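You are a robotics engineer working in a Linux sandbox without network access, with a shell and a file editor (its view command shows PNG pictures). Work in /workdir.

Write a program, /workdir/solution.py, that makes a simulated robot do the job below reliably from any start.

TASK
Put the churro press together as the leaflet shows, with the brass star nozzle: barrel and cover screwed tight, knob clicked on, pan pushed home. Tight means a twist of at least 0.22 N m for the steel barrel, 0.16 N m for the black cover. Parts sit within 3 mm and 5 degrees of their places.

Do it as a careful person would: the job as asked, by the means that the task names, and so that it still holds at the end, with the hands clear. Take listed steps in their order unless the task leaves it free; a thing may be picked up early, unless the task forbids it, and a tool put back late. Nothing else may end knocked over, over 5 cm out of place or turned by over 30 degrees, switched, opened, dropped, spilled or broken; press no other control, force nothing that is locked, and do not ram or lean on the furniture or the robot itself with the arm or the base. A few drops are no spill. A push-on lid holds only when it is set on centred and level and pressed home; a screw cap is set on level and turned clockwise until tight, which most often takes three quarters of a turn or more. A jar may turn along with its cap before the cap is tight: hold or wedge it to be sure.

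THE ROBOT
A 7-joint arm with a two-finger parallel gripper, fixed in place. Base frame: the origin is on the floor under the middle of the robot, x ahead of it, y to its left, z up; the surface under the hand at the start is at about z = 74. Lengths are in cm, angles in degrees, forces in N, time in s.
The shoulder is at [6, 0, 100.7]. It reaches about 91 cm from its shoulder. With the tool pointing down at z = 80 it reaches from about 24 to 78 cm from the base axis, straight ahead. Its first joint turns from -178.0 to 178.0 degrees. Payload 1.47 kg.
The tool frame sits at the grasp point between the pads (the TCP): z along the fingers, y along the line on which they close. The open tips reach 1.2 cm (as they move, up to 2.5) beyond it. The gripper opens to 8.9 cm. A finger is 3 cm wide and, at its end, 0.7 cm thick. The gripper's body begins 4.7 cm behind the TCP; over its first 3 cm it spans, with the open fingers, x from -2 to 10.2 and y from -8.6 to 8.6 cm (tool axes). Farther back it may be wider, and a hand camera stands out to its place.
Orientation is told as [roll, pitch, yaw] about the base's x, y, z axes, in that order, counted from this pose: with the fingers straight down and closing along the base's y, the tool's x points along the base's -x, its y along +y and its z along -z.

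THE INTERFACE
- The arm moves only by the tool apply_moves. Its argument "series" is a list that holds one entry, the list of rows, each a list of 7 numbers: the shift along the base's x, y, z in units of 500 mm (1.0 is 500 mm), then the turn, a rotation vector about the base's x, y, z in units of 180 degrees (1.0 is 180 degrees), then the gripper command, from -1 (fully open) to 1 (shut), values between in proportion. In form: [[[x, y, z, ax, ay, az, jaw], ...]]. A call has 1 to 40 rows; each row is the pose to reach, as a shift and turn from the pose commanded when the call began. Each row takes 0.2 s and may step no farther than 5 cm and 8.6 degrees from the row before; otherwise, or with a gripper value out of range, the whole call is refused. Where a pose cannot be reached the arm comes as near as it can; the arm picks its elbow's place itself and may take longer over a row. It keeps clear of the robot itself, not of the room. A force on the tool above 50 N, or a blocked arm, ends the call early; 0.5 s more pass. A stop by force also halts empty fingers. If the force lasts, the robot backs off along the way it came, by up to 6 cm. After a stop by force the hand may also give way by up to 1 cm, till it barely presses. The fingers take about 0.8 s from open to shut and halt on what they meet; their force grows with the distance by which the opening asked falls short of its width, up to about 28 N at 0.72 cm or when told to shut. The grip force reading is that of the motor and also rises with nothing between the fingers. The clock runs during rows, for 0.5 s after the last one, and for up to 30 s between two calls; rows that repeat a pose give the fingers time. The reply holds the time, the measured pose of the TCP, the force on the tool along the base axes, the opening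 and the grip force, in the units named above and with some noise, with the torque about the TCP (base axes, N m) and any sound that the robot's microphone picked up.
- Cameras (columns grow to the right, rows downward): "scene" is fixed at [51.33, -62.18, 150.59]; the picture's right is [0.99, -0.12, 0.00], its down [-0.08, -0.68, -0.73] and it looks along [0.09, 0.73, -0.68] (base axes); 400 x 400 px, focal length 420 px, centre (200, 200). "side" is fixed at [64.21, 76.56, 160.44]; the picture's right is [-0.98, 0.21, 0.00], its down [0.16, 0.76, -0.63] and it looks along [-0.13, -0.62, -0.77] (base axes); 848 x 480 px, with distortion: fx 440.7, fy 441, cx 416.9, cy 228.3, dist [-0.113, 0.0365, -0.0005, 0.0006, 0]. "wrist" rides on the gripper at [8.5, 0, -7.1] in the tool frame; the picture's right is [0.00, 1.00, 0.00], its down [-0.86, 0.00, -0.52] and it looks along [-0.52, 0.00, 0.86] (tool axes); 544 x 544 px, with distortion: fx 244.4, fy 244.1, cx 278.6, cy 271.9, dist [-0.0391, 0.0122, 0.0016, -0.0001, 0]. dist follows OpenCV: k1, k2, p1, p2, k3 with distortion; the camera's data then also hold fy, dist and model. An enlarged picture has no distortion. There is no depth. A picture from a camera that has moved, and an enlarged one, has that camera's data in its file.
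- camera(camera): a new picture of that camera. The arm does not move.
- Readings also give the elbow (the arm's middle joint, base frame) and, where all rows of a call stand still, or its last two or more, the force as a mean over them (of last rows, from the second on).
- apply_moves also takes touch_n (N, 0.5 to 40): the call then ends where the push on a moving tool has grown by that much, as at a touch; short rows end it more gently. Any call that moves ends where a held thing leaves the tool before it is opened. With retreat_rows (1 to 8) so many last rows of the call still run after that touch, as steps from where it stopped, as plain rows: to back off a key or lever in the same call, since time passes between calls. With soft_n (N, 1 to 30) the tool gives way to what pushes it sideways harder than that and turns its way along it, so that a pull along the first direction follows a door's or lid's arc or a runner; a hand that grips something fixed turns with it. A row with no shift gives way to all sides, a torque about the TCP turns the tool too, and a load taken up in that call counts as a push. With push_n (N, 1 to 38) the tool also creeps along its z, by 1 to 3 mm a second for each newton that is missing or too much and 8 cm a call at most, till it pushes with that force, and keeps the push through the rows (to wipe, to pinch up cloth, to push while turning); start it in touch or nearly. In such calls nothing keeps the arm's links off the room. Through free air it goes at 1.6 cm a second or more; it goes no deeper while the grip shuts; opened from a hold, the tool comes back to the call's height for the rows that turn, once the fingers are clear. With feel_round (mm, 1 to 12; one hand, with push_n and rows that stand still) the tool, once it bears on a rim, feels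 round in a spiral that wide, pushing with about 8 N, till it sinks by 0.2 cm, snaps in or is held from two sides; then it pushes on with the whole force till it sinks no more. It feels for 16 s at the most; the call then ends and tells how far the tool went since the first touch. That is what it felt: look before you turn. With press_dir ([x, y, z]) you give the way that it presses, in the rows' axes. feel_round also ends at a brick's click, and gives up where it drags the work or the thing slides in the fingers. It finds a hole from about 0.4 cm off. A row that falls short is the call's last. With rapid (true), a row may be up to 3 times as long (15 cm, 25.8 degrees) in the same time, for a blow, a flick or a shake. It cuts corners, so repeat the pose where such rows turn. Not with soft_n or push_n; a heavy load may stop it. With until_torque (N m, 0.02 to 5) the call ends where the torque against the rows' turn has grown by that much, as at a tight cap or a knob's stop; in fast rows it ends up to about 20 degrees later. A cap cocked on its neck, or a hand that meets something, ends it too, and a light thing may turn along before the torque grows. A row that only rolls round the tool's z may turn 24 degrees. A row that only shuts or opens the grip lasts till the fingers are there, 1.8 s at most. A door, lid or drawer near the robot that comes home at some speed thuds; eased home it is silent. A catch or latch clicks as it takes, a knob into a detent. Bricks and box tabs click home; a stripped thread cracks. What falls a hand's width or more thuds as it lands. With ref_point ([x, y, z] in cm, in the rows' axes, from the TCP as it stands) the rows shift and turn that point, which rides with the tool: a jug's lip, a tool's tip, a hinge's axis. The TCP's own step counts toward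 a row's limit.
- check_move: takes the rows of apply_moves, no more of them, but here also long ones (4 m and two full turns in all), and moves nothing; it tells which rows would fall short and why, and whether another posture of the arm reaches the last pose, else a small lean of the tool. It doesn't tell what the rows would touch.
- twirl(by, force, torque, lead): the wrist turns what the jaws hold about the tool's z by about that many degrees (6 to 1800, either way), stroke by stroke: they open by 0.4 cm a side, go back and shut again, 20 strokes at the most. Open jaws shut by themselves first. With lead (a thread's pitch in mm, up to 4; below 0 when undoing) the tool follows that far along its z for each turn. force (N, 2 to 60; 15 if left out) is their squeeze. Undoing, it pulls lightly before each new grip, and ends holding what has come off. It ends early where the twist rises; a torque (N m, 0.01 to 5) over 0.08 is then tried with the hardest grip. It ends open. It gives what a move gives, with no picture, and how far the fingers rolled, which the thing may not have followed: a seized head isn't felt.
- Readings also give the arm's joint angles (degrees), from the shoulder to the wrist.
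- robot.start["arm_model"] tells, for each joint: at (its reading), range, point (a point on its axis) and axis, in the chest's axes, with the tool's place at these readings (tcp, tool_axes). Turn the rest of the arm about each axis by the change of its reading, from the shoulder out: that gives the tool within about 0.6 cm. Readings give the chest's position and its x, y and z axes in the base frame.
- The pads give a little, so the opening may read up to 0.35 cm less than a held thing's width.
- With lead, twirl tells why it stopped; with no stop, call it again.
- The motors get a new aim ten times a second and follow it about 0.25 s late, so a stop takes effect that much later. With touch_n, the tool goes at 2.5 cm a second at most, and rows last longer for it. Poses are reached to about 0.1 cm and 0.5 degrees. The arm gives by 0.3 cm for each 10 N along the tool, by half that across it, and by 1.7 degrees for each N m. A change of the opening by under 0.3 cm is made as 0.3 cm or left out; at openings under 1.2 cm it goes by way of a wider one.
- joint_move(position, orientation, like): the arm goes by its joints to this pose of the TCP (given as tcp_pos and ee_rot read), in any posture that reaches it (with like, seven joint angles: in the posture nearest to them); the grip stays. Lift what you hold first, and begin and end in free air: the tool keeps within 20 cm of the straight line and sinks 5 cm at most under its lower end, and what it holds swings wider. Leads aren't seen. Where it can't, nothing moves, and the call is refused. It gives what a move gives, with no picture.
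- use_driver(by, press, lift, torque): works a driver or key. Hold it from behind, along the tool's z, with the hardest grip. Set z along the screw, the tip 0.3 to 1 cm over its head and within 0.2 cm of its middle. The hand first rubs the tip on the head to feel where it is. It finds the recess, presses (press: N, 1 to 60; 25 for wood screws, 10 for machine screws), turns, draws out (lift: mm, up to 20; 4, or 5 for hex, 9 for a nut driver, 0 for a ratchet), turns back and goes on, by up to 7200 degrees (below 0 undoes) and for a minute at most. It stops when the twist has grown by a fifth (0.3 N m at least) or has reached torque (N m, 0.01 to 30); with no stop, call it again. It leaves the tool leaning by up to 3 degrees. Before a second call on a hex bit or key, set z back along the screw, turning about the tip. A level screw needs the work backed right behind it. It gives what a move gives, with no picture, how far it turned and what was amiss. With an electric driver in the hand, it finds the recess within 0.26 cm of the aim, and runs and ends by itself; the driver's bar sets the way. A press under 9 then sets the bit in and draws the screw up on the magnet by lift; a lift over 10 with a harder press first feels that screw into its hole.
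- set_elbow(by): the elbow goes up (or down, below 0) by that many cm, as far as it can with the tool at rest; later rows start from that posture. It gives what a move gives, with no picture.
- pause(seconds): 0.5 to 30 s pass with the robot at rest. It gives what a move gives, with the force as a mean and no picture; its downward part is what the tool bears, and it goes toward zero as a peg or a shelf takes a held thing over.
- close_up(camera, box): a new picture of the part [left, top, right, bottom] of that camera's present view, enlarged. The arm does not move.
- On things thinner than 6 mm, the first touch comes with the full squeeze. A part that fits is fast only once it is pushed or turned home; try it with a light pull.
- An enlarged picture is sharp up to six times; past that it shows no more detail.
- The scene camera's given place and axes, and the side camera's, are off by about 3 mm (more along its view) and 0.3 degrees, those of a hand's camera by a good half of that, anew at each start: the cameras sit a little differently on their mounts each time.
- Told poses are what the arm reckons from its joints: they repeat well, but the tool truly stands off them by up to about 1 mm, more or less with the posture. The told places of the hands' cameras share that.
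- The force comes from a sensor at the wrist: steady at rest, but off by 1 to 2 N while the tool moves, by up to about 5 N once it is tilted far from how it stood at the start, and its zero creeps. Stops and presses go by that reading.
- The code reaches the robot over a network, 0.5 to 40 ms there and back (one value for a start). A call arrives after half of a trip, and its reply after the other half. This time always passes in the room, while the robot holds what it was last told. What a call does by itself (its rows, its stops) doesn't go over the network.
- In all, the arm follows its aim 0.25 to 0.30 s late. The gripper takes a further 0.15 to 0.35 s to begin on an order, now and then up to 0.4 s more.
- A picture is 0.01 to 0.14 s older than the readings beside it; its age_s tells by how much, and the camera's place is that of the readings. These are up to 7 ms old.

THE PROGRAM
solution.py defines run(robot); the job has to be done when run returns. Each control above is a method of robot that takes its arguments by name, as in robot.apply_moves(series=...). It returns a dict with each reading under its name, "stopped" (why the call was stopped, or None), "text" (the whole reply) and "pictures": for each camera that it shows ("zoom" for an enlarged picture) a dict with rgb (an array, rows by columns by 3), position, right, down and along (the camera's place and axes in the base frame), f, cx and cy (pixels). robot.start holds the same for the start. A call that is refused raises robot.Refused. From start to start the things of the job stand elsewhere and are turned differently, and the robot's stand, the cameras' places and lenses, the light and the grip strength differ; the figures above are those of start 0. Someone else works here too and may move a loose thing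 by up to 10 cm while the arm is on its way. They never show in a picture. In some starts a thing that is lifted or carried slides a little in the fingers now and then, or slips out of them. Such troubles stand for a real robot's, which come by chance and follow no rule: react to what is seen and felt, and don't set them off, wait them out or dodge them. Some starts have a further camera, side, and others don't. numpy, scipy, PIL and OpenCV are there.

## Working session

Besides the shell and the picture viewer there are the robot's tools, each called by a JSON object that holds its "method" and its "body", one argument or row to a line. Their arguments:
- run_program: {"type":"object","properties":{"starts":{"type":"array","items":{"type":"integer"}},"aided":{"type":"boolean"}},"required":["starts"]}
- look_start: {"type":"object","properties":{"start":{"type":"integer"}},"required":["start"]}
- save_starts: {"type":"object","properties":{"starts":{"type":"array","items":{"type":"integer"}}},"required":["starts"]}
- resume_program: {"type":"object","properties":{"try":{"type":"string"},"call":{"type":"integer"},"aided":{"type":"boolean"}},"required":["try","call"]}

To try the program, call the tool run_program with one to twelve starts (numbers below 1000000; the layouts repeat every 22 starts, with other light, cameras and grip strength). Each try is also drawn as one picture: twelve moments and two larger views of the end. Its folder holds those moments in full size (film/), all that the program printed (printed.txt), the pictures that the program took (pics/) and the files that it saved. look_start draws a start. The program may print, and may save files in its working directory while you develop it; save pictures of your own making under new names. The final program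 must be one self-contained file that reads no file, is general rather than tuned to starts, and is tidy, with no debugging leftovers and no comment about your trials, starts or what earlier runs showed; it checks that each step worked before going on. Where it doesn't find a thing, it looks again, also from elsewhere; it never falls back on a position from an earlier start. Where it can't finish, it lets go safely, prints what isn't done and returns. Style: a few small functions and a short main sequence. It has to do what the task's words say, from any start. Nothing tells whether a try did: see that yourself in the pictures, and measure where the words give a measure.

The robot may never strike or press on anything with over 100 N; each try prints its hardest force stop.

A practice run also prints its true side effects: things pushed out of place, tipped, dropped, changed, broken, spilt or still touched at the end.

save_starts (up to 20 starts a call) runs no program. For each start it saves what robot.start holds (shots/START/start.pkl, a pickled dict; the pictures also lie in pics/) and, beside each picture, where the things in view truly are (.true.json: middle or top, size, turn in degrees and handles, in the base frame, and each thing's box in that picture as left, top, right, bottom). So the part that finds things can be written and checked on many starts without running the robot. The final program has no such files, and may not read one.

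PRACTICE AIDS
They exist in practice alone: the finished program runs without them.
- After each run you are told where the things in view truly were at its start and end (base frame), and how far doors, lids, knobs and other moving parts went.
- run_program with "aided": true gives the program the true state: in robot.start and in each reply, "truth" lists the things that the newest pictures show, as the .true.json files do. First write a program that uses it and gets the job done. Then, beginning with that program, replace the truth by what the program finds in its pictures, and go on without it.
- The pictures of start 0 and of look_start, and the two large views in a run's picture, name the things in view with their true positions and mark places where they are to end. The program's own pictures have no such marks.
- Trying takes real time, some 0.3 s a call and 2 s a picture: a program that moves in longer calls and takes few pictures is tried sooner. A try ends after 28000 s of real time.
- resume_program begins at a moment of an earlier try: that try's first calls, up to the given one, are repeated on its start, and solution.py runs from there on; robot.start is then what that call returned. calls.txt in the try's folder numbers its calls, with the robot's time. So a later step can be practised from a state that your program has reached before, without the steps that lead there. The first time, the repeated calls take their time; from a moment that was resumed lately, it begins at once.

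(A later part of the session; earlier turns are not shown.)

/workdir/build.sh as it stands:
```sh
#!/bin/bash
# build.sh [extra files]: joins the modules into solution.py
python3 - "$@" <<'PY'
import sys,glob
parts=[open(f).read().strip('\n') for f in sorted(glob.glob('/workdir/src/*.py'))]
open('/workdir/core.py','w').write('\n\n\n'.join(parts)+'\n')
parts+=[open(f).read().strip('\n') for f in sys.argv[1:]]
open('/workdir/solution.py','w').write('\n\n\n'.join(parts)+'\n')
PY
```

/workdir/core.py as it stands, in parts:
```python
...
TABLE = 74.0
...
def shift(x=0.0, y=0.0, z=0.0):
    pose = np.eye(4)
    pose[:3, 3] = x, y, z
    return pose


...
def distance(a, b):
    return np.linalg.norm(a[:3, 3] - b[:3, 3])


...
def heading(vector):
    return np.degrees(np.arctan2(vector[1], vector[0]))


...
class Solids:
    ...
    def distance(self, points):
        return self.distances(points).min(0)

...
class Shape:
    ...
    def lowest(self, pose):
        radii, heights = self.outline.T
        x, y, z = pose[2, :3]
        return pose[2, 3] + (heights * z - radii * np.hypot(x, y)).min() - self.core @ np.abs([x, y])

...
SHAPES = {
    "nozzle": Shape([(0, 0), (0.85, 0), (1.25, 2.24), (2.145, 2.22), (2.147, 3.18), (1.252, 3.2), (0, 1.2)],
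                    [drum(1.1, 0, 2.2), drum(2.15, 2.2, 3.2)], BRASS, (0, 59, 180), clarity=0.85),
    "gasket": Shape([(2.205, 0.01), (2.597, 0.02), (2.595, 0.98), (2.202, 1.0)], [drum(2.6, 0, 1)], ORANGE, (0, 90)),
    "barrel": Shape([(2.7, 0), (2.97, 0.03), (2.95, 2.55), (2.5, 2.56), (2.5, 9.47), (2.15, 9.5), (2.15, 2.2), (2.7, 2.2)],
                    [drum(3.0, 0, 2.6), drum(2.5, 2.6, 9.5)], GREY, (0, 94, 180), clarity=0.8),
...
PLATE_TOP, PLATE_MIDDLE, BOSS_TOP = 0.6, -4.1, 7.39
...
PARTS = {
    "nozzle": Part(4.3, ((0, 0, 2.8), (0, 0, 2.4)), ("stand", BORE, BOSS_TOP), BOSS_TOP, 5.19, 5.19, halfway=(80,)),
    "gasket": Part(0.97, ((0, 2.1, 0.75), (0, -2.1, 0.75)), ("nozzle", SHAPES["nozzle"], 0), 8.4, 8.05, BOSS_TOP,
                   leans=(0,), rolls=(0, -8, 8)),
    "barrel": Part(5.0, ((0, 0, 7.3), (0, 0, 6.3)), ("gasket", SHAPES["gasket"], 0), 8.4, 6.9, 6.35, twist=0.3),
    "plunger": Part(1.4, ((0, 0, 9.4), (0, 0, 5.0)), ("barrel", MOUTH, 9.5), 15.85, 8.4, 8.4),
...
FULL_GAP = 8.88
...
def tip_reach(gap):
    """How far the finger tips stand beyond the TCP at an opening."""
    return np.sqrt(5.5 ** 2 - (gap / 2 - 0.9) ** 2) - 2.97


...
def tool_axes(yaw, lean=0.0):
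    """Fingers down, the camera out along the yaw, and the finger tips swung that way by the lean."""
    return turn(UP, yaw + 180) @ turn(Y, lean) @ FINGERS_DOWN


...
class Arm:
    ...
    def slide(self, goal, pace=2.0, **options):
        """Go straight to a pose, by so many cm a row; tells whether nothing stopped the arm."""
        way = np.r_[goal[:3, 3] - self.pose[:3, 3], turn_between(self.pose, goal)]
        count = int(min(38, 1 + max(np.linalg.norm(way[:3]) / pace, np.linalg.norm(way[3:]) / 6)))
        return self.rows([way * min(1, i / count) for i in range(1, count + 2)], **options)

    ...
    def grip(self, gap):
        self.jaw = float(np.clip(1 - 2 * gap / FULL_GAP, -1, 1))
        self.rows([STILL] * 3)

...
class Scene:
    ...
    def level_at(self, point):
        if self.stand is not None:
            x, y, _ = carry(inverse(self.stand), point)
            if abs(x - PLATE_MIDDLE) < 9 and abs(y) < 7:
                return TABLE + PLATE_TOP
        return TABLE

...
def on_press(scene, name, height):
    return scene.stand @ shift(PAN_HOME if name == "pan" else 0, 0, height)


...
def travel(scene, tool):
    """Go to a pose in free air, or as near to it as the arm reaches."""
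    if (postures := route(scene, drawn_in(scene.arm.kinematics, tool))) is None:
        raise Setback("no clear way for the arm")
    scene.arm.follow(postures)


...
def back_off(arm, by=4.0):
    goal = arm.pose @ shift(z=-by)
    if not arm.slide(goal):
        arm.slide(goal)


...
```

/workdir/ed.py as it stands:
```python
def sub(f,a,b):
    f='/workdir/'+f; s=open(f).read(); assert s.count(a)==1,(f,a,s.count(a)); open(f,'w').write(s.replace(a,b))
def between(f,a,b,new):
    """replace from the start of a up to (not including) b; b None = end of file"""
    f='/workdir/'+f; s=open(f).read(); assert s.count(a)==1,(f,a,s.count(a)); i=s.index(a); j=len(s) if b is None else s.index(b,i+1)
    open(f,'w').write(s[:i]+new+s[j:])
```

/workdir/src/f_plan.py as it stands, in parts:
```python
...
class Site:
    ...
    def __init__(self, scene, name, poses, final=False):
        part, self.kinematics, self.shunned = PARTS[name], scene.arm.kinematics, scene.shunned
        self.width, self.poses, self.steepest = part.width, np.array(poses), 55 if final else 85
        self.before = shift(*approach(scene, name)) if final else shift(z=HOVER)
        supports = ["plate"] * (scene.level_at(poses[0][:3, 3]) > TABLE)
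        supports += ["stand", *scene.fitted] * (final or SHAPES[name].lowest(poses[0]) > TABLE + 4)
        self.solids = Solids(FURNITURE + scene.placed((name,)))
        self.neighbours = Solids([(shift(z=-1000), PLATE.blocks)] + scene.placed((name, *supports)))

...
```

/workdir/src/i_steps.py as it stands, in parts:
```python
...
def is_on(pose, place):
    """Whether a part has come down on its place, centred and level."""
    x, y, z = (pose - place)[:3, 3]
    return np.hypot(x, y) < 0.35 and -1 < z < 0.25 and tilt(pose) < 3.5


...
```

```bash
cd /workdir && cat src/h_hands.py src/i_steps.py; cat x_log.py x_res.py lg.sh
```

```text
# ---------------------------------------------------------------- taking and putting

def back_off(arm, by=4.0):
    goal = arm.pose @ shift(z=-by)
    if not arm.slide(goal):
        arm.slide(goal)


def held_pose(scene):
    return scene.arm.pose @ scene.in_hand


def bring(scene, pose, **options):
    """Take the held part straight to a pose; tells whether nothing stopped it."""
    free = scene.arm.slide(pose @ inverse(scene.in_hand), **options)
    if "left the tool" in scene.arm.reading["text"]:
        raise Setback(f"the {scene.held} has slipped out")
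    return free


def unscrew(arm):
    """Undo the held part until it is off its thread."""
    for _ in range(3):
        if "come off" in arm.call("twirl", by=-1440, lead=-10 * THREAD_PITCH)["text"]:
            return
    arm.grip(0)


def lift(scene):
    """Draw the held part off the table, off the press or from under it."""
    part, pose = PARTS[scene.held], inverse(scene.stand) @ held_pose(scene)
    (x, y, z), points = pose[:3, 3], carry(pose, SHAPES[scene.held].skin)
    under = points[(np.abs(points) < [3.8, 4.0, 5.0]).all(1)]
    ways = [0.2 * UP - (under[:, 0].max() + 5) * scene.stand[:3, 0], 3 * UP] if len(under) else [3 * UP]
    if np.hypot(x, y) < 2 and z > 4.5:
        if part.twist and z < part.seat + 0.25:
            unscrew(scene.arm)
        ways = [max(part.entry + 1 - z, 1) * UP]
    if not all(bring(scene, shift(*way) @ held_pose(scene), pace=0.5, touch_n=15) for way in ways):
        raise Setback(f"the {scene.held} is caught")


def pinpoint(scene, name):
    """Measure a loose part from close by, until two looks agree; the gasket is so low that its very height counts."""
    flat = name != "gasket" and scene.laid_flat(name, scene.loose[name])[1] < 0.03
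    for _ in range(3):
        before = scene.loose[name]
        agreement, pose = scene.measure(name, SHAPES[name], before, LEVEL if flat else ASKEW)
        if agreement < ROUGH:
            break
        scene.loose[name] = pose
        if distance(before, pose) < 0.4:
            return
    raise Setback(f"the {name} is not where it was")


def take(scene, name, plan):
    """Look once more from close by, grip the part and lift it."""
    arm, part = scene.arm, PARTS[name]
    scene.plan, grasp = plan, inverse(scene.loose[name]) @ plan.start @ plan.hold
    scene.handled.add(name)
    arm.grip(plan.opening)
    depth = min(tip_reach(part.width) - carry(inverse(plan.hold), SHAPES[name].skin)[:, 2].min(), 5)
    travel(scene, plan.start @ plan.hold @ shift(z=-depth - 2.5))
    pinpoint(scene, name)
    tool = scene.loose[name] @ grasp
    if not all(arm.slide(tool @ shift(z=-back), touch_n=5) for back in (depth + 0.7, 0.5, 0)) and distance(arm.pose, tool) > 0.3:
        back_off(arm)
        raise Setback(f"the fingers met something at the {name}")
    arm.grip(0)
    if abs(arm.gap - part.width) > 0.5:
        arm.grip(plan.opening)
        back_off(arm)
        raise Setback(f"the fingers missed the {name}")
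    del scene.loose[name]
    scene.held, scene.in_hand = name, shift(*carry(inverse(arm.pose), tool[:3, 3]) * [1, 0, 1]) @ inverse(plan.hold)
    lift(scene)


def nudge(scene, name):
    """Push a part that cannot be taken where it lies."""
    arm, push = scene.arm, make_push(scene, name)
    if push is None:
        scene.loose = {}
        raise Setback(f"no way to get at the {name}")
    start, end = push
    scene.handled.add(name)
    scene.shunned.append(start)
    arm.grip(0)
    travel(scene, start @ shift(z=-5))
    if arm.slide(start, pace=0.5, touch_n=4):
        arm.slide(end, pace=0.3, touch_n=8)
        scene.loose[name] = shift(*0.8 * (arm.pose - start)[:3, 3]) @ scene.loose[name]
    back_off(arm, 5)


def see_hold(scene):
    """See how the held part sits in the fingers; tells whether that is plain."""
    name, tool = scene.held, scene.arm.pose
    agreement, pose = scene.measure(name, SHAPES[name], held_pose(scene), IN_HAND, 0.5, tool[:3, :3])
    if agreement < 0.92 and (slid := scene.measure_slid())[0] > agreement + 0.05:
        agreement, pose = slid
    if agreement > SURE:
        scene.in_hand = inverse(tool) @ pose
    return agreement > SURE


def check_hold(scene):
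    """Make sure of the held part, and make up for it if it has slid."""
    meant = held_pose(scene)
    if abs(scene.arm.gap - PARTS[scene.held].width) > 0.5 or not see_hold(scene):
        raise Setback(f"the {scene.held} has slipped")
    if distance(meant, held_pose(scene)) > 0.5:
        bring(scene, meant, touch_n=6)


def let_go(scene):
    opening = max(scene.plan.opening, min(scene.arm.gap + 0.8, FULL_GAP))
    depth = tip_reach(opening) - carry(scene.in_hand, SHAPES[scene.held].skin)[:, 2].min()
    scene.arm.grip(opening)
    scene.held = None
    back_off(scene.arm, min(depth, 5) + 2)


def lower(scene, goal):
    """Lower the held part until it bears on the table, and leave it there."""
    name = scene.held
    if bring(scene, shift(z=0.8) @ goal, pace=0.5, touch_n=4):
        bring(scene, shift(z=-1.5) @ goal, pace=0.15, touch_n=3)
    let_go(scene)
    scene.loose[name] = goal


def set_down(scene, goal):
    travel(scene, shift(z=HOVER) @ goal @ inverse(scene.in_hand))
    check_hold(scene)
    lower(scene, goal)


def put_back(scene):
    """Put the held part down the way up that it lay before, however it may have slid in the fingers."""
    see_hold(scene)
    lift(scene)
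    spot, before = free_spot(scene, scene.held, scene.arm.pose), scene.plan.start
    way_up = turn(UP, heading(spot) - heading(before[:, 3])) @ before
    way_up = shift(*-carry(way_up, SHAPES[scene.held].middle)) @ way_up
    goal = shift(*spot, TABLE - SHAPES[scene.held].lowest(way_up)) @ way_up
    travel(scene, shift(z=6) @ goal @ inverse(scene.in_hand))
    lower(scene, goal)


def free_hand(scene):
    """After a setback: get rid of what is still held, and keep in mind which grasp it was."""
    if scene.plan:
        scene.shunned += [scene.plan.start @ scene.plan.hold, scene.plan.goal @ scene.plan.hold]
    for way in (put_back, put_back, let_go):
        if scene.arm.call("pause", seconds=1.5)["finger_gap"] < 0.3 or not scene.held:
            break
        try:
            way(scene)
        except Setback as trouble:
            print(f"Setback: {trouble}.")
    scene.held = scene.plan = None
# ---------------------------------------------------------------- fitting

def line_up(scene, goal):
    """Hold the part just over its place, going by pictures of both from the same posture; gives the place."""
    part, (mate, shape, height) = PARTS[scene.held], PARTS[scene.held].mate
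    over = shift(z=part.entry - part.seat + 2) @ goal @ inverse(scene.in_hand)
    back = SHAPES[scene.held].radius + 3.3 if SHAPES[scene.held].height > SLIDE else 4
    travel(scene, shift(*-back * unit(np.cross(over[:3, 1], -UP))) @ over)
    check_hold(scene)
    known = {"stand": scene.stand, **scene.fitted}[mate] @ shift(z=height)
    agreement, seen = scene.measure(mate, shape, known, FREE, 0.5)
    if agreement < EXACT or abs(seen - known)[2, 3] > 0.25:
        if mate in ("nozzle", "gasket"):
            scene.loose[mate] = scene.fitted.pop(mate)
        raise Setback(f"the {mate} is not clear to see")
    goal = shift(*(seen - known)[:3, 3]) @ goal
    for above in (1.0, 0.4, 0.3):
        bring(scene, shift(z=part.entry - part.seat + above) @ goal, pace=1.5, touch_n=6)
    return goal


def is_on(pose, place):
    """Whether a part has come down on its place, centred and level."""
    x, y, z = (pose - place)[:3, 3]
    return np.hypot(x, y) < 0.35 and -1 < z < 0.25 and tilt(pose) < 3.5


def set_on(scene, goal):
    """Lower the held part onto the press, feeling round where it is caught; the gasket may tip in the fingers."""
    name = scene.held
    for _ in range(4):
        place = line_up(scene, goal)
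        bring(scene, shift(z=-0.6) @ place, pace=0.2, touch_n=4)
        for allowed in (-1 if PARTS[name].twist else 0.15, 0.25):
            if held_pose(scene)[2, 3] > place[2, 3] + allowed:
                scene.arm.push_down(6, 3, feel_round=3)
        plain = name != "gasket" and is_on(held_pose(scene), place) or see_hold(scene)
        if plain and is_on(held_pose(scene), place) and scene.arm.gap > 0.3:
            return
        lift(scene)
    raise Setback(f"the {name} does not go on")


def grip_anew(scene):
    """Let the held part stand on the press, and take it as planned if it has slid."""
    arm, plan = scene.arm, scene.plan
    tool = shift(*held_pose(scene)[:2, 3] - plan.goal[:2, 3]) @ plan.goal @ plan.hold
    if distance(tool, arm.pose) > 0.45 or np.linalg.norm(turn_between(tool, arm.pose)) > 3:
        arm.grip(plan.opening)
        arm.slide(tool, pace=0.5, touch_n=5)
        arm.grip(0)
        scene.in_hand = inverse(arm.pose) @ tool @ inverse(plan.hold)


def screw_down(scene):
    """Turn the held part until it is tight; one that is tight too soon sits cocked."""
    rolled = 0
    for _ in range(3):
        reply = scene.arm.call("twirl", by=720, torque=PARTS[scene.held].twist, lead=10 * THREAD_PITCH)
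        rolled += reply["fingers rolled"]
        if "rose to the torque" in reply["text"]:
            if rolled > 540:
                return
            break
    scene.arm.grip(0)
    raise Setback(f"the {scene.held} does not take the thread")


def press(scene, name, gap, axes, is_home):
    """Push a part down with the finger tips, harder and harder until it is home; one that stands too high is left."""
    arm, home = scene.arm, False
    tool = shift(*on_press(scene, name, PARTS[name].home + SHAPES[name].height)[:3, 3]) @ axes @ shift(z=-tip_reach(gap))
    arm.slide(shift(z=2.5) @ tool)
    arm.grip(gap)
    arm.slide(tool, pace=0.15, touch_n=3)
    for force in (10, 20, 30, 38):
        if not home and arm.pose[2, 3] < tool[2, 3] + 0.95:
            arm.push_down(force, 10)
            home = is_home(arm.pose[2, 3] - tool[2, 3])
    back_off(arm, 3)
    arm.grip(6)
    if not home:
        raise Setback(f"the {name} does not go home")


def slide_in(scene, goal):
    """Run the held pan between the rails, trying to either side if it meets them, and push it up to the stop."""
    ahead, aside = scene.stand[:3, :2].T
    before = shift(*approach(scene, "pan")) @ goal
    travel(scene, shift(*3 * UP - 2 * ahead) @ before @ inverse(scene.in_hand))
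    check_hold(scene)
    bring(scene, shift(z=0.3) @ before, touch_n=5)
    bring(scene, shift(z=-1) @ before, pace=0.1, touch_n=2)
    before[2, 3] = held_pose(scene)[2, 3] + 0.2
    for offset in sorted(np.linspace(-0.44, 0.44, 9), key=abs):
        for run, pace, force in ((0.3, 0.3, 8), (0.5, 0.3, 8), (1.6, 0.06, 3)):
            free = bring(scene, shift(*offset * aside + run * ahead) @ before, pace=pace, touch_n=force)
        if free and bring(scene, shift(*(PAN_RUN - 2.2) * ahead) @ held_pose(scene), pace=0.2, touch_n=8):
            break
    else:
        raise Setback("the pan does not go between the rails")
    bring(scene, shift(z=-0.8) @ held_pose(scene), pace=0.1, touch_n=2)
    for force in (5, 12):
        stopped = not bring(scene, shift(*1.5 * ahead) @ held_pose(scene), pace=0.1, touch_n=force)
        if stopped and (goal - held_pose(scene))[:3, 3] @ ahead < 0.35 and held_pose(scene)[2, 3] < before[2, 3] + 0.05:
            return
    raise Setback("the pan does not go home")


def check_place(scene, name):
    """See that a part sits in its place, from other sides too if it is not plain, and count it as fitted."""
    home = scene.loose[name] = on_press(scene, name, PARTS[name].home)
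    for _ in itertools.chain([None], itertools.islice(sides(scene, name, carry(home, SHAPES[name].middle), 25), 4)):
        agreement, seen = scene.measure(name, SHAPES[name], home, ASKEW, 0.5)
        if agreement > EXACT and distance(seen, home) < 0.27 and tilt(seen) < 3.5:
            scene.fitted[name] = scene.loose.pop(name)
            return
    raise Setback(f"the {name} is not in its place")


def finish(scene, name):
    """Press home a part that has been set on, if it is a push fit, and check it."""
    arm = scene.arm
    if name == "gasket":
        press(scene, name, 3.8, tool_axes(heading(np.cross(arm.pose[:3, 1], -UP))), lambda left: left < 0.15)
    if name == "knob":
        press(scene, name, 0.0, shift(*-arm.pose[:3, 3]) @ arm.pose, lambda left: arm.clicked)
    check_place(scene, name)


def fit(scene, plan):
    """Put the held part in its place and make it fast."""
    name, scene.arm.clicked = scene.held, False
    (slide_in if name == "pan" else set_on)(scene, plan.goal)
    if PARTS[name].twist:
        grip_anew(scene)
        screw_down(scene)
    scene.loose[name] = held_pose(scene)
    let_go(scene)
    finish(scene, name)


# ---------------------------------------------------------------- the job

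TRIES = 15  # moves for one part; a search in vain uses up a third of them


def move(scene, name, detour):
    """Take a part once: to its place if that can be done, else to a better spot on the table."""
    if not scene.loose:
        survey(scene)
    locate(scene, name)
    if name in ("nozzle", "gasket") and is_on(scene.loose[name], on_press(scene, name, PARTS[name].seat)):
        travel(scene, on_press(scene, name, 14) @ tool_axes(0))
        finish(scene, name)
    elif (plan := make_plan(scene, name, detour)).hold is None:
        nudge(scene, name)
    else:
        take(scene, name, plan)
        if plan.final:
            fit(scene, plan)
        else:
            set_down(scene, plan.goal)


def attempt(scene, step, *arguments):
    """Run a step; tells whether it worked, and leaves the hand free if not."""
    try:
        step(scene, *arguments)
        return True
    except Setback as trouble:
        print(f"Setback: {trouble}.")
        free_hand(scene)
        return False


def assemble(scene):
    """Fit the parts in their order, first moving aside any that the growing press would hem in."""
    if not any(attempt(scene, survey) and attempt(scene, calibrate) for _ in range(3)):
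        return
    tries = dict.fromkeys(PARTS, 0)
    while (name := next((name for name in PARTS if name not in scene.fitted), None)) and tries[name] < TRIES:
        for other in PARTS:
            if not tries[name] and other != name and hemmed_in(scene, other):
                attempt(scene, move, other, 0)
        attempt(scene, move, name, 6 + 2 * tries[name])
        tries[name] += 1 if scene.loose else TRIES / 3


def run(robot):
    scene = Scene(Arm(robot))
    try:
        assemble(scene)
        next(overviews(scene, OVERVIEWS), None)
    except Setback as trouble:
        print(f"Stopped: {trouble}.")
    left = [name for name in PARTS if name not in scene.fitted]
    print(f"Not done: {', '.join(left)}." if left else "The churro press is put together.")
import pickle, time, os
np.set_printoptions(suppress=True,precision=2,linewidth=200)
_call=Arm.call; _N=[0]
def _log(*a): print(f"[{_N[0]}]",*a,flush=True)
_ask=Arm.ask
def ask(self,control,**k):
    _N[0]+=1
    try: return _ask(self,control,**k)
    except Setback as e:
        _log('REFUSED',control,k,self.joints,e); raise
Arm.ask=ask
def call(self,control,**k):
    r=_call(self,control,**k)
    if control=='joint_move' and np.abs(np.array(k['like'])-r['joint angles']).max()>8: _log('POSTURE',np.array(k['like']),np.array(r['joint angles']))
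    opts={a:b for a,b in k.items() if a not in('series','position','orientation','like')}
    if opts=={'seconds':1.0}: return r
    if opts or r['stopped'] or (control=='apply_moves' and not np.any(np.array(k['series'][0])[:,:6])):
        extra=[l for l in r['text'].split('\n') if not l.startswith(('time','tcp_pos','ee_rot','ft_','mean force','finger_gap','gripper_force','joint','elbow','chest'))]
        _log(control[:5],opts,np.array(r['tcp_pos']),'F',np.array(r['ft_force']),'T',np.array(r['ft_torque']),'gap',r['finger_gap'],r['gripper_force'],' | '.join(e[:170].replace('the force on the tool changed by as much as was asked; the commanded pose now lies on the row\'s line, as far along as the tool got','TOUCH') for e in extra))
    return r
Arm.call=call
def _bgr(view): return np.ascontiguousarray(np.uint8(np.clip(view.image[:,:,::-1],0,255)))
def _draw(im,view,shape,pose,solids,col):
    for u in view.outline(shape,pose)[1]: cv2.circle(im,tuple(np.int32(u*16)),20,col,-1,cv2.LINE_AA,4)
_measure=Scene.measure
def measure(self,name,shape,pose,doubt,reach=1.0,axes=np.eye(3)):
    a,p=_measure(self,name,shape,pose,doubt,reach,axes)
    m=shape.middle; d=axes.T@(carry(p,m)-carry(pose,m))
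    _log('  measure',name,'held' if name==self.held else '',f"{a:.2f}",'at',p[:3,3],'d',d,'turn',axes.T@turn_between(pose,p))
    im=_bgr(self.view); _draw(im,self.view,shape,p,None,(0,255,0))
    cv2.imwrite(f"m{_N[0]:03d}_{name.replace(' ','_')}.jpg",im)
    v=self.view
    pickle.dump(dict(image=np.uint8(v.image),camera=v.camera,focal=v.focal,centre=v.centre,white=v.white,name=name,guess=pose,fit=p,doubt=doubt,reach=reach,axes=axes,state=_state(self)),open(f"m{_N[0]:03d}.pkl",'wb'))
    return a,p
Scene.measure=measure
_slid=Scene.measure_slid
def measure_slid(self):
    a,p=_slid(self); shape=SHAPES[self.held]; tool=self.arm.pose; was=tool@self.in_hand; m=shape.middle
    _log('  SLID?',self.held,f"{a:.2f}",'d',tool[:3,:3].T@(carry(p,m)-carry(was,m)),'turn',tool[:3,:3].T@turn_between(was,p))
    im=_bgr(self.view); _draw(im,self.view,shape,p,None,(0,255,0)); cv2.imwrite(f"m{_N[0]:03d}_slid.jpg",im)
    return a,p
Scene.measure_slid=measure_slid
def _state(s): return dict({k:getattr(s,k) for k in('mount_error','white','stand','leaflet','table','loose','fitted','held','in_hand','shunned','handled')},pose=s.arm.pose,gap=s.arm.gap,jaw=s.arm.jaw,joints=s.arm.joints)
def mark(s,label):
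    _log('==',label,'t',s.arm.reading['time']); pickle.dump(_state(s),open(f"s{_N[0]:03d}.pkl",'wb'))
def restore(robot,path,first):
    st=pickle.load(open(path,'rb')); now=robot.start
    class R: start=pickle.load(open(f'/workdir/shots/{first}/start.pkl','rb'))
    arm=Arm(R); arm.robot=robot; arm.jaw=st.pop('jaw'); st.pop("pose"); st.pop("gap"); st.pop("joints",0)
    arm.call('pause',seconds=0.5)
    s=Scene(arm); s.__dict__.update(st); return s
def describe(p):
    a,b=p.start@p.hold,p.goal@p.hold
    f=lambda t:f"lean {tilt(t@FINGERS_DOWN):.0f} cam {heading(np.cross(t[:3,1],-UP)):.0f}"
    return f"cost {p.cost:.1f} final {p.final} from {p.start[:3,3]} tilt {tilt(p.start):.0f} pick[{f(a)}] put[{f(b)}] goal {p.goal[:3,3]} tcp {p.hold[:3,3]} open {p.opening:.1f}"
_plan=make_plan
def make_plan(scene,name,*a,**k):
    p=_plan(scene,name,*a,**k)
    if a[0]: _log('PLAN',name,describe(p) if p.hold is not None else 'NONE')
    return p

_inspect=Scene.inspect
def inspect(self,name,pose):
    a,p=_inspect(self,name,pose); shape=SHAPES[name]
    _log('  inspect',name,f"{a:.2f}",'mid',carry(p,shape.middle),f"tilt {tilt(p):.0f}",'moved',carry(p,shape.middle)-carry(pose,shape.middle),f"was {tilt(pose):.0f}")
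    im=_bgr(self.view); _draw(im,self.view,shape,p,None,(0,255,0)); cv2.imwrite(f"i{_N[0]:03d}_{name}.jpg",im); v=self.view
    pickle.dump(dict(image=np.uint8(v.image),camera=v.camera,focal=v.focal,centre=v.centre,white=v.white,name=name,guess=pose,fit=p,state=_state(self)),open(f"i{_N[0]:03d}.pkl",'wb'))
    return a,p
Scene.inspect=inspect
_recognise=recognise; _S=[None]
def recognise(views,shape,spot):
    a,p=_recognise(views,shape,spot); name=[n for n in SHAPES if SHAPES[n] is shape][0]; s=_S[0]
    _log('  STUDY',name,f"{a:.2f}",'spot',spot,'mid',carry(p,shape.middle),f"tilt {tilt(p):.0f} low {shape.lowest(p)-TABLE:.2f} off {s.laid_flat(name,p)[1]:.2f} views {len(views)}")
    ims=[]
    for v in views:
        im=_bgr(v); _draw(im,v,shape,p,None,(0,255,0)); ims.append(cv2.resize(im,(500,500)))
    cv2.imwrite(f"r{_N[0]:03d}_{name}.jpg",np.hstack(ims))
    pickle.dump(dict(name=name,spot=spot,fit=p,state=_state(s),views=[dict(image=np.uint8(v.image),camera=v.camera,focal=v.focal,centre=v.centre,white=v.white,screens=v.screens and v.screens.__dict__) for v in views]),open(f"r{_N[0]:03d}.pkl",'wb'))
    return a,p
_search=Scene.search
def search(self,view,name,anywhere=False):
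    g=_search(self,view,name,anywhere)
    if name in self.handled: _log('  search',name,anywhere,[(round(float(a),2),*map(float,carry(p,SHAPES[name].middle)[:2].round(0))) for a,p in g])
    return g
Scene.search=search
_stock=Scene.take_stock
def take_stock(self,views,names):
    _stock(self,views,names)
    if names: _log('STOCK',{n:(*map(float,carry(self.loose[n],SHAPES[n].middle)[:2].round(1)),round(tilt(self.loose[n])),round(float(self.support(views,n,self.loose[n]) or 0),2)) if n in self.loose else None for n in names})
Scene.take_stock=take_stock
_over=Scene.overview
def overview(self):
    v=_over(self)
    pickle.dump(dict(image=np.uint8(v.image),camera=v.camera,focal=v.focal,centre=v.centre,white=v.white,name='',state=_state(self)),open(f"o{_N[0]:03d}.pkl",'wb'))
    return v
Scene.overview=overview
_push=make_push
def make_push(scene,name):
    p=_push(scene,name); _log('PUSH',name,None if p is None else (p[0][:3,3],p[1][:3,3],round(tilt(p[0]@FINGERS_DOWN)),round(heading(np.cross(p[0][:3,1],-UP))))); return p
def _wrap(fn):
    f=globals()[fn]
    def g(scene,*a,**k):
        _S[0]=scene
        if fn in('move','fit'): mark(scene,f"{fn} {a[0] if fn=='move' else scene.held} cpu {time.process_time():.0f}")
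        r=f(scene,*a,**k)
        if fn=='calibrate': _log('CAL',scene.mount_error[:3,3],turn_between(np.eye(4),scene.mount_error),scene.stand[:3,3],round(heading(scene.stand[:,0]),2),'leaflet',None if scene.leaflet is None else scene.leaflet[:2,3])
        if fn in('set_on','screw_down','slide_in'): _log(' ',fn,'foot',carry(inverse(scene.stand),held_pose(scene)[:3,3]))
        return r
    globals()[fn]=g
for _f in('move','fit','calibrate','set_on','screw_down','slide_in'): _wrap(_f)
_lines=[]
import builtins
def print(*a,**k):
    s=' '.join(map(str,a))
    with open('log.txt','a') as f: f.write((s if s.startswith('[') else f'[{_N[0]}] !! {s}')+'\n')
    if not s.startswith('['): builtins.print(f'[{_N[0]}]',s,flush=True)
def run(robot):
    import glob
    cfg=open('/workdir/res.txt').read().split()
    scene=restore(robot,f'/workdir/runs/{cfg[0]}/s{int(cfg[1]):03d}.pkl',int(cfg[0].split('start')[1]))
    _N[0]=int(cfg[1])+1; stop=cfg[2] if len(cfg)>2 else None
    tries = dict.fromkeys(PARTS, 0)
    while (name := next((name for name in PARTS if name not in scene.fitted), None)) and tries[name] < TRIES and name!=stop:
        attempt(scene, move, name, 6 + 2 * tries[name])
        tries[name] += 1 if scene.loose else TRIES / 3
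    print('END',list(scene.fitted))
#!/bin/bash
# lg.sh run [from to]: compact log
awk -v a=${2:-0} -v b=${3:-99999} '{n=substr($1,2)+0} n>=a&&n<=b' runs/$1/log.txt | grep -v "  search \|POSTURE\|apply {} .*[0-9] $\|apply {'touch_n': [56]}.*[0-9] $" | sed -e "s/ T \[[^]]*\]//; s/'press_dir': \[0, 0, -1\]//; s/; the commanded pose.*//; s/it sank and bears again, or is held from two sides/SANK/; s/the tool went since the first touch/went/; s/stopped in row [0-9]*: //; s/  */ /g; s/stopped: the twist at the wrist rose to the torque asked for/TIGHT/; s/turn \[-\?0\. -\?0\. *[-0-9.]* *\]//" | cut -c1-175
```

```bash
cd /workdir && python3 - <<'E'
from ed import *
sub('src/f_plan.py','''        supports = ["plate"] * (scene.level_at(poses[0][:3, 3]) > TABLE)
        supports += ["stand", *scene.fitted] * (final or SHAPES[name].lowest(poses[0]) > TABLE + 4)
''','''        supports = ["plate"] if scene.level_at(poses[0][:3, 3]) > TABLE else []
        if final or SHAPES[name].lowest(poses[0]) > TABLE + 4:
            supports += ["stand", *scene.fitted]
''')
E
echo "041_start32 210 barrel" > res.txt; ./build.sh x_log.py x_res.py; python3 -c "import solution"; ls runs | tail -5
```

```text
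041_start37
042_start32
043_start32
044_start32
045_start32
```

{"method": "resume_program", "body": {
  "try": "041_start32",
  "call": 210
}}

```text
start 32: the program ran to its end; ended at 790 s after 226 calls; force stops 0; side effects: none; picture: runs/046_start32/film.png
truly, at the start (base frame, cm): brass star nozzle middle [55.5, 11.0, 76.2], turned 86.0 degrees; orange gasket middle [72.4, 36.3, 74.5], turned 148.0 degrees; white plunger middle [65.3, -4.4, 80.5], turned 19.0 degrees; wooden palm disc middle [71.9, -20.8, 74.7], turned 170.0 degrees; steel drip pan middle [54.1, -15.2, 74.9], turned -16.0 degrees; steel barrel middle [63.8, 49.0, 76.8], turned -165.0 degrees; black cover middle [45.6, 0.7, 74.8], turned 17.0 degrees; red knob middle [47.1, 10.2, 75.1], turned 38.0 degrees; plain steel nozzle middle [58.0, 28.2, 76.0], turned -90.0 degrees
truly, at the end (base frame, cm): brass star nozzle middle [66.0, 9.9, 80.8], turned 89.0 degrees; orange gasket middle [65.9, 10.0, 82.3], turned 123.0 degrees; white plunger middle [65.3, -4.4, 80.5], turned 19.0 degrees; wooden palm disc middle [71.9, -20.8, 74.7], turned 170.0 degrees; steel drip pan middle [54.1, -15.2, 74.9], turned -16.0 degrees; steel barrel middle [63.8, 49.0, 76.8], turned -165.0 degrees; black cover middle [45.6, 0.7, 74.8], turned 17.0 degrees; red knob middle [47.1, 10.2, 75.1], turned 38.0 degrees; plain steel nozzle middle [58.0, 28.2, 76.0], turned -90.0 degrees; nozzle block middle [58.0, 32.0, 75.3], turned -90.0 degrees; leaflet middle [91.8, 16.6, 87.3], turned -87.0 degrees
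[230] Setback: no way to get at the gasket.
[332] Setback: no way to get at the gasket.
[435] Setback: no way to get at the gasket.
[436] END ['nozzle']
```

```bash
cd /workdir && ./lg.sh 046_start32 | head -40; ls runs/046_start32 | head -40
```

```text
[1] pause {'seconds': 0.5} [65.7 9.9 88.79] F [-0.4 -0.4 -0.1] gap 6.0 0.1 
[211] == move gasket cpu 0 t 342.9
[227] STUDY gasket 0.72 spot [65.62 10.48 82.32] mid [65.75 10.23 82.08] tilt 10 low 7.16 off 7.45 views 3
[230] measure gasket 1.07 at [65.74 10.18 81.69] d [-0.04 0.03 0.1 ] turn [-0.04 -0.2 0.36]
[230] PLAN gasket NONE
[230] PUSH gasket None
[230] !! Setback: no way to get at the gasket.
[231] pause {'seconds': 1.5} [64.87 10.05 89.49] F [-0.3 -0.5 0.3] gap 8.88 0.1 
[231] == move gasket cpu 9 t 373.6
[242] STOCK {'gasket': None, 'barrel': (63.5, 49.1, 94, 0.54), 'plunger': (65.2, -4.2, 0, 0.69), 'cover': (45.5, 0.9, 0, 0.67), 'disc': (71.7, -20.5, 0, 0.71), 'knob': (47.0, 
[254] STOCK {'gasket': None, 'barrel': (63.5, 49.1, 94, 0.56), 'plunger': (65.2, -4.2, 0, 0.69), 'cover': (45.5, 0.9, 0, 0.51), 'disc': (71.7, -20.5, 0, 0.73), 'knob': (47.0, 
[265] STOCK {'gasket': None, 'barrel': (63.7, 49.0, 94, 0.54), 'plunger': (65.2, -4.3, 0, 0.68), 'cover': (19.2, -17.8, 90, 0.55), 'disc': (71.7, -20.5, 0, 0.73), 'knob': (46.
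[293] STOCK {'gasket': None}
[301] STUDY gasket 0.14 spot [69.29 10.06 77.2 ] mid [69.1 10.33 76.32] tilt 99 low -0.32 off 1.08 views 3
[318] STOCK {'gasket': None}
[329] STUDY gasket 0.73 spot [65.81 10.22 82.55] mid [65.74 10.24 82.06] tilt 10 low 7.15 off 7.42 views 3
[332] measure gasket 1.07 at [65.7 10.15 81.64] d [-0.07 -0.01 0.07] turn [-0.13 -0.25 0.39]
[332] PLAN gasket NONE
[332] PUSH gasket None
[332] !! Setback: no way to get at the gasket.
[333] pause {'seconds': 1.5} [64.86 10.11 89.44] F [ 0. -0.6 -0.3] gap 8.88 0.1 
[333] == move gasket cpu 117 t 578.4
[344] STOCK {'gasket': None, 'barrel': (63.6, 49.1, 94, 0.52), 'plunger': (65.0, -4.1, 0, 0.68), 'cover': (45.5, 0.8, 0, 0.63), 'disc': (71.8, -20.7, 0, 0.71), 'knob': (47.1, 
[356] STOCK {'gasket': None, 'barrel': (63.6, 49.1, 94, 0.54), 'plunger': (65.0, -4.1, 0, 0.68), 'cover': (45.5, 0.8, 0, 0.53), 'disc': (71.8, -20.7, 0, 0.72), 'knob': (47.0, 
[367] STOCK {'gasket': None, 'barrel': (63.6, 49.1, 94, 0.52), 'plunger': (65.1, -4.2, 0, 0.67), 'cover': (45.5, 0.9, 0, 0.51), 'disc': (71.7, -20.8, 0, 0.73), 'knob': (46.9, 
[395] STOCK {'gasket': None}
[403] STUDY gasket 0.16 spot [69.29 10.03 77.2 ] mid [65.86 10.17 80.3 ] tilt 15 low 5.17 off 5.88 views 3
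[420] STOCK {'gasket': None}
[431] STUDY gasket 0.75 spot [65.81 10.22 82.55] mid [65.76 10.22 82.08] tilt 10 low 7.15 off 7.44 views 3
[435] measure gasket 1.05 at [65.73 10.15 81.66] d [-0.06 0.01 0.08] turn [ 0.1 -0.08 0.21]
[435] PLAN gasket NONE
[435] PUSH gasket None
[435] !! Setback: no way to get at the gasket.
[436] pause {'seconds': 1.5} [64.92 10.12 89.46] F [ 0.3 -0.4 -0.2] gap 8.88 0.2 
[436] !! END ['nozzle']
calls.txt
film
film.png
log.txt
m230.pkl
m230_gasket.jpg
m332.pkl
m332_gasket.jpg
m435.pkl
m435_gasket.jpg
o216.pkl
o235.pkl
o238.pkl
o242.pkl
o246.pkl
o249.pkl
o254.pkl
o258.pkl
o261.pkl
o265.pkl
o268.pkl
o271.pkl
o275.pkl
o279.pkl
o283.pkl
o288.pkl
o293.pkl
o306.pkl
o309.pkl
o313.pkl
o318.pkl
o337.pkl
o340.pkl
o344.pkl
o348.pkl
o351.pkl
o356.pkl
o360.pkl
o363.pkl
o367.pkl
```

View /workdir/runs/046_start32/m230_gasket.jpg

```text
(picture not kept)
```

```bash
cd /workdir && cat tk.py; cat ed.py; ./lg.sh 041_start32 150 215
```

```text
from td import *
def full_scene(st,start):
    class R: pass
    R.start=pickle.load(open(f'/workdir/shots/{start}/start.pkl','rb'))
    arm=Arm(R); s=Scene(arm); s.__dict__.update({k:(dict(v) if isinstance(v,dict) else v) for k,v in st.items() if k not in('pose','gap','joints','jaw','mount_error')}); return s
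def describe(p):
    a,b=p.start@p.hold,p.goal@p.hold
    f=lambda t:f"lean {tilt(t@FINGERS_DOWN):.0f} cam {heading(np.cross(t[:3,1],-UP)):.0f}"
    return f"cost {p.cost:.1f} {'FINAL' if p.final else 'table'} pick[{f(a)}] put[{f(b)}] tilt {tilt(p.goal):.0f} tcp {p.hold[:3,3].round(1)} open {p.opening:.1f}"
def one(f):
    d=pickle.load(open(f,'rb')); name=d['name']; st=int(f.split('/')[3][9:]); s=full_scene(d['closeups'][0]['state'],st); s.shunned=[]
    p=pickle.load(open(f.replace('drop_','fit_'),'rb')); sh=SHAPES[name]
    if sh.two_faced and tilt(p)>90: p=p@about(sh.middle,turn(X,180))
    flat,off=s.laid_flat(name,p); s.loose[name]=flat if off<0.3 else shift(z=max(0,TABLE-sh.lowest(p)))@p
    t0=time.time()
    try: r=describe(make_plan(s,name,6))
    except Setback as e: r='XXXX '+str(e)
    return f"{st:2} {name:7} at {carry(inverse(s.stand),carry(p,sh.middle)).round(1)} t{tilt(p):.0f} off {off:.2f} {r} {time.time()-t0:.0f}s"
if __name__=='__main__':
    with Pool(2) as P:
        for l in P.imap(one,[f for f in FILES if len(sys.argv)<2 or any(k in f for k in sys.argv[1:])]): print(l,flush=True)
def sub(f,a,b):
    f='/workdir/'+f; s=open(f).read(); assert s.count(a)==1,(f,a,s.count(a)); open(f,'w').write(s.replace(a,b))
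def between(f,a,b,new):
    """replace from the start of a up to (not including) b; b None = end of file"""
    f='/workdir/'+f; s=open(f).read(); assert s.count(a)==1,(f,a,s.count(a)); i=s.index(a); j=len(s) if b is None else s.index(b,i+1)
    open(f,'w').write(s[:i]+new+s[j:])
[151] apply {'touch_n': 15} [71.45 35.11 80.09] F [-0.6 -0.5 0.2] gap 0.84 28.0 
[157] !! Setback: the gasket has slipped.
[158] pause {'seconds': 1.5} [42.13 32.86 81.09] F [-0.5 -0.4 0.1] gap 0.33 24.6 
[159] measure gasket held 0.58 at [43.41 31.72 78.1 ] d [-0.54 -0.45 -0.13] turn [ 0.36 0.58 -0. ]
[160] SLID? gasket 0.71 d [-1.17 -0.19 0.55] turn [ 2.96 -18.07 -0.26]
[161] apply {'touch_n': 15} [42.08 32.83 84.11] F [-0.9 -0.5 0.4] gap 0.33 25.0 
[164] apply {'touch_n': 4} [42.1 30.42 77.98] F [-0.5 -0.5 0.3] gap 0.33 24.4 
[165] apply {'touch_n': 3} [42.06 30.33 77.6 ] F [-0.8 -0.7 0.4] gap 0.33 24.8 TOUCH
[168] pause {'seconds': 1.5} [41.84 30.18 79.96] F [-0.7 -0.5 0.5] gap 2.61 0.2 
[168] == move gasket cpu 51 t 264.2
[181] STUDY gasket 0.81 spot [44. 32. 74.84] mid [44.89 31.2 74.23] tilt 0 low -0.26 off 0.26 views 3
[181] PLAN gasket cost 1.8 final True from [44.89 31.2 73.99] tilt 0 pick[lean 0 cam 0] put[lean 0 cam 15] goal [65.81 10.22 82.05] tcp [0. 2.1 3.01] open 2.6
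[186] measure gasket 0.83 at [44.89 31.28 73.99] d [ 0.01 0.08 -0. ] turn [ 0. -0. 0.03]
[191] apply {'touch_n': 15} [44.96 33.35 79.99] F [-0.7 -0.6 -0.2] gap 0.93 27.7 
[191] == fit gasket cpu 60 t 301.1
[196] measure gasket held 1.02 at [61.74 9.21 84.35] d [-0.18 -0.12 0.1 ] turn [-0.62 -0.49 -0. ]
[197] measure nozzle 1.03 at [65.88 10.22 79.19] d [ 0.07 -0.01 -0. ] 
[201] apply {'touch_n': 4} [65.61 12.14 85.33] F [-1.1 -0.7 0.6] gap 0.84 28.1 TOUCH
[202] apply {'push_n': 6, , 'feel_round': 3} [65.3 12.57 84.78] F [-0.1 -1.3 0.6] gap 0.84 28.1 went: [-0.34, 0.42, -0.54] | SANK
[202] set_on foot [-0.18 0.22 7.82]
[207] apply {'touch_n': 3} [65.84 10.18 85.79] F [-0.6 -1.3 2. ] gap 3.84 0.5 TOUCH
[209] !! Setback: the gasket does not go home.
[210] pause {'seconds': 1.5} [65.8 10.22 88.69] F [-0.5 -0.5 0.4] gap 6.03 0.1 
[210] == move gasket cpu 60 t 336.3
```

```bash
cd /workdir && python3 - <<'E'
from ed import *
sub('src/i_steps.py','''def finish(scene, name):''','''def centre_gasket(scene):
    """Close the fingers lightly round a gasket that lies askew on the nozzle, from two sides, so that it drops on."""
    arm, gap = scene.arm, 2 * SHAPES["gasket"].radius
    point = on_press(scene, "gasket", BOSS_TOP + 0.25 + tip_reach(gap))[:3, 3]
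    arm.grip(FULL_GAP)
    for yaw in (-45, 45):
        tool = shift(*point) @ tool_axes(heading(point) + yaw)
        travel(scene, shift(z=4) @ tool)
        if arm.slide(tool, pace=0.5, touch_n=4):
            arm.grip(gap)
            arm.grip(FULL_GAP)
        back_off(arm)


def finish(scene, name):''')
sub('src/i_steps.py','''    if name in ("nozzle", "gasket") and is_on(scene.loose[name], on_press(scene, name, PARTS[name].seat)):
        travel(scene, on_press(scene, name, 14) @ tool_axes(0))
        finish(scene, name)
''','''    lying, place = scene.loose[name], on_press(scene, name, PARTS[name].seat)
    if name == "gasket" and distance(lying, place) < 1.5 and abs(lying[2, 2]) > 0.9:
        centre_gasket(scene)
        finish(scene, name)
    elif name == "nozzle" and is_on(lying, place):
        finish(scene, name)
''')
E
./build.sh x_log.py x_res.py; python3 -c "import solution"
```

```text
(no output)
```

{"method": "resume_program", "body": {
  "try": "041_start32",
  "call": 210
}}

```text
start 32: the program ran to its end; ended at 407 s after 42 calls; force stops 0; side effects: none; picture: runs/047_start32/film.png
truly, at the start (base frame, cm): brass star nozzle middle [55.5, 11.0, 76.2], turned 86.0 degrees; orange gasket middle [72.4, 36.3, 74.5], turned 148.0 degrees; white plunger middle [65.3, -4.4, 80.5], turned 19.0 degrees; wooden palm disc middle [71.9, -20.8, 74.7], turned 170.0 degrees; steel drip pan middle [54.1, -15.2, 74.9], turned -16.0 degrees; steel barrel middle [63.8, 49.0, 76.8], turned -165.0 degrees; black cover middle [45.6, 0.7, 74.8], turned 17.0 degrees; red knob middle [47.1, 10.2, 75.1], turned 38.0 degrees; plain steel nozzle middle [58.0, 28.2, 76.0], turned -90.0 degrees
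truly, at the end (base frame, cm): brass star nozzle middle [65.9, 10.0, 80.8], turned 89.0 degrees; orange gasket middle [65.9, 10.1, 81.9], turned 123.0 degrees; white plunger middle [65.3, -4.4, 80.5], turned 19.0 degrees; wooden palm disc middle [71.9, -20.8, 74.7], turned 170.0 degrees; steel drip pan middle [54.1, -15.2, 74.9], turned -16.0 degrees; steel barrel middle [63.8, 49.0, 76.8], turned -165.0 degrees; black cover middle [45.6, 0.7, 74.8], turned 17.0 degrees; red knob middle [47.1, 10.2, 75.1], turned 38.0 degrees; plain steel nozzle middle [58.0, 28.2, 76.0], turned -90.0 degrees; leaflet middle [91.8, 16.6, 87.3], turned -87.0 degrees; nozzle block middle [58.0, 32.0, 75.3], turned -90.0 degrees
[252] END ['nozzle', 'gasket']
```

```bash
cd /workdir && grep -v "search\|POSTURE" runs/047_start32/log.txt | cut -c1-200
```

```text
[1] pause {'seconds': 0.5} [65.7   9.9  88.79] F [-0.4 -0.4 -0.1] T [ 0.06 -0.06 -0.01] gap 6.0 0.1 
[211] == move gasket cpu 0 t 342.9
[215] apply {} [ 69.58  11.13 101.74] F [-0.4 -0.5  0.3] T [ 0.07 -0.04  0.01] gap 8.88 0.1 
[227]   STUDY gasket 0.73 spot [65.62 10.48 82.32] mid [65.75 10.23 82.08] tilt 10 low 7.16 off 7.45 views 3
[230]   measure gasket  1.06 at [65.73 10.18 81.68] d [-0.04  0.03  0.09] turn [-0.03 -0.19  0.35]
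[231] apply {} [64.88 10.1  89.48] F [-0.4 -0.5  0.5] T [ 0.06 -0.02  0.01] gap 8.88 0.1 
[234] apply {'touch_n': 4} [65.81 10.2  83.93] F [-0.4 -0.5  0.5] T [ 0.08 -0.05 -0.01] gap 8.88 0.0 
[235] apply {} [65.81 10.19 83.93] F [-0.4 -0.6  0.4] T [ 0.09 -0.05 -0.02] gap 5.19 0.0 
[236] apply {} [65.81 10.2  83.93] F [-0.4 -0.7  0.5] T [ 0.11 -0.05 -0.01] gap 8.88 0.1 
[240] apply {'touch_n': 4} [65.83 10.2  83.87] F [-0.3 -0.3  0.4] T [ 0.04 -0.05 -0.02] gap 8.88 0.1 
[241] apply {} [65.84 10.19 83.88] F [ 0.  -0.4  0.4] T [ 0.03 -0.04 -0.02] gap 5.19 0.8 
[242] apply {} [65.84 10.19 83.88] F [-0.3 -0.5  0.4] T [ 0.07 -0.04 -0.02] gap 8.88 0.1 
[245] apply {} [65.83 10.21 87.32] F [-0.2 -0.8  0. ] T [ 0.11 -0.03 -0.02] gap 3.81 0.0 
[246] apply {'touch_n': 3} [65.8  10.22 85.42] F [-0.5 -0.3  0.9] T [ 0.04 -0.08 -0.01] gap 3.81 0.2 stopped in row 16: TOUCH
[247] apply {'push_n': 10, 'press_dir': [0, 0, -1]} [66.05 10.06 85.03] F [-1.2 -2.3 10.4] T [-0.11 -0.07 -0.04] gap 3.93 2.1 
[248] apply {'push_n': 20, 'press_dir': [0, 0, -1]} [66.12 10.07 84.68] F [-6.1 -3.9 20. ] T [-0.02  0.28  0.01] gap 3.96 3.4 
[249] apply {} [65.8  10.22 86.17] F [-0.4 -0.2 -0.1] T [ 0.04 -0.04 -0.02] gap 3.81 0.1 stopped in row 3: the held thing left the tool; the commanded pose is now the measured one
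[251] apply {} [66.1  10.03 87.68] F [-0.1 -0.4  0. ] T [ 0.05  0.   -0.02] gap 6.0 0.1 
[252]   measure gasket  1.05 at [65.72 10.29 81.31] d [-0.1   0.07 -0.08] turn [-0.14 -1.11  0.01]
[252] !! END ['nozzle', 'gasket']
```

```bash
cd /workdir && rm -rf src_v47 && cp -r src src_v47 && ./build.sh x_log.py; python3 -c "import solution"
```

```text
(no output)
```

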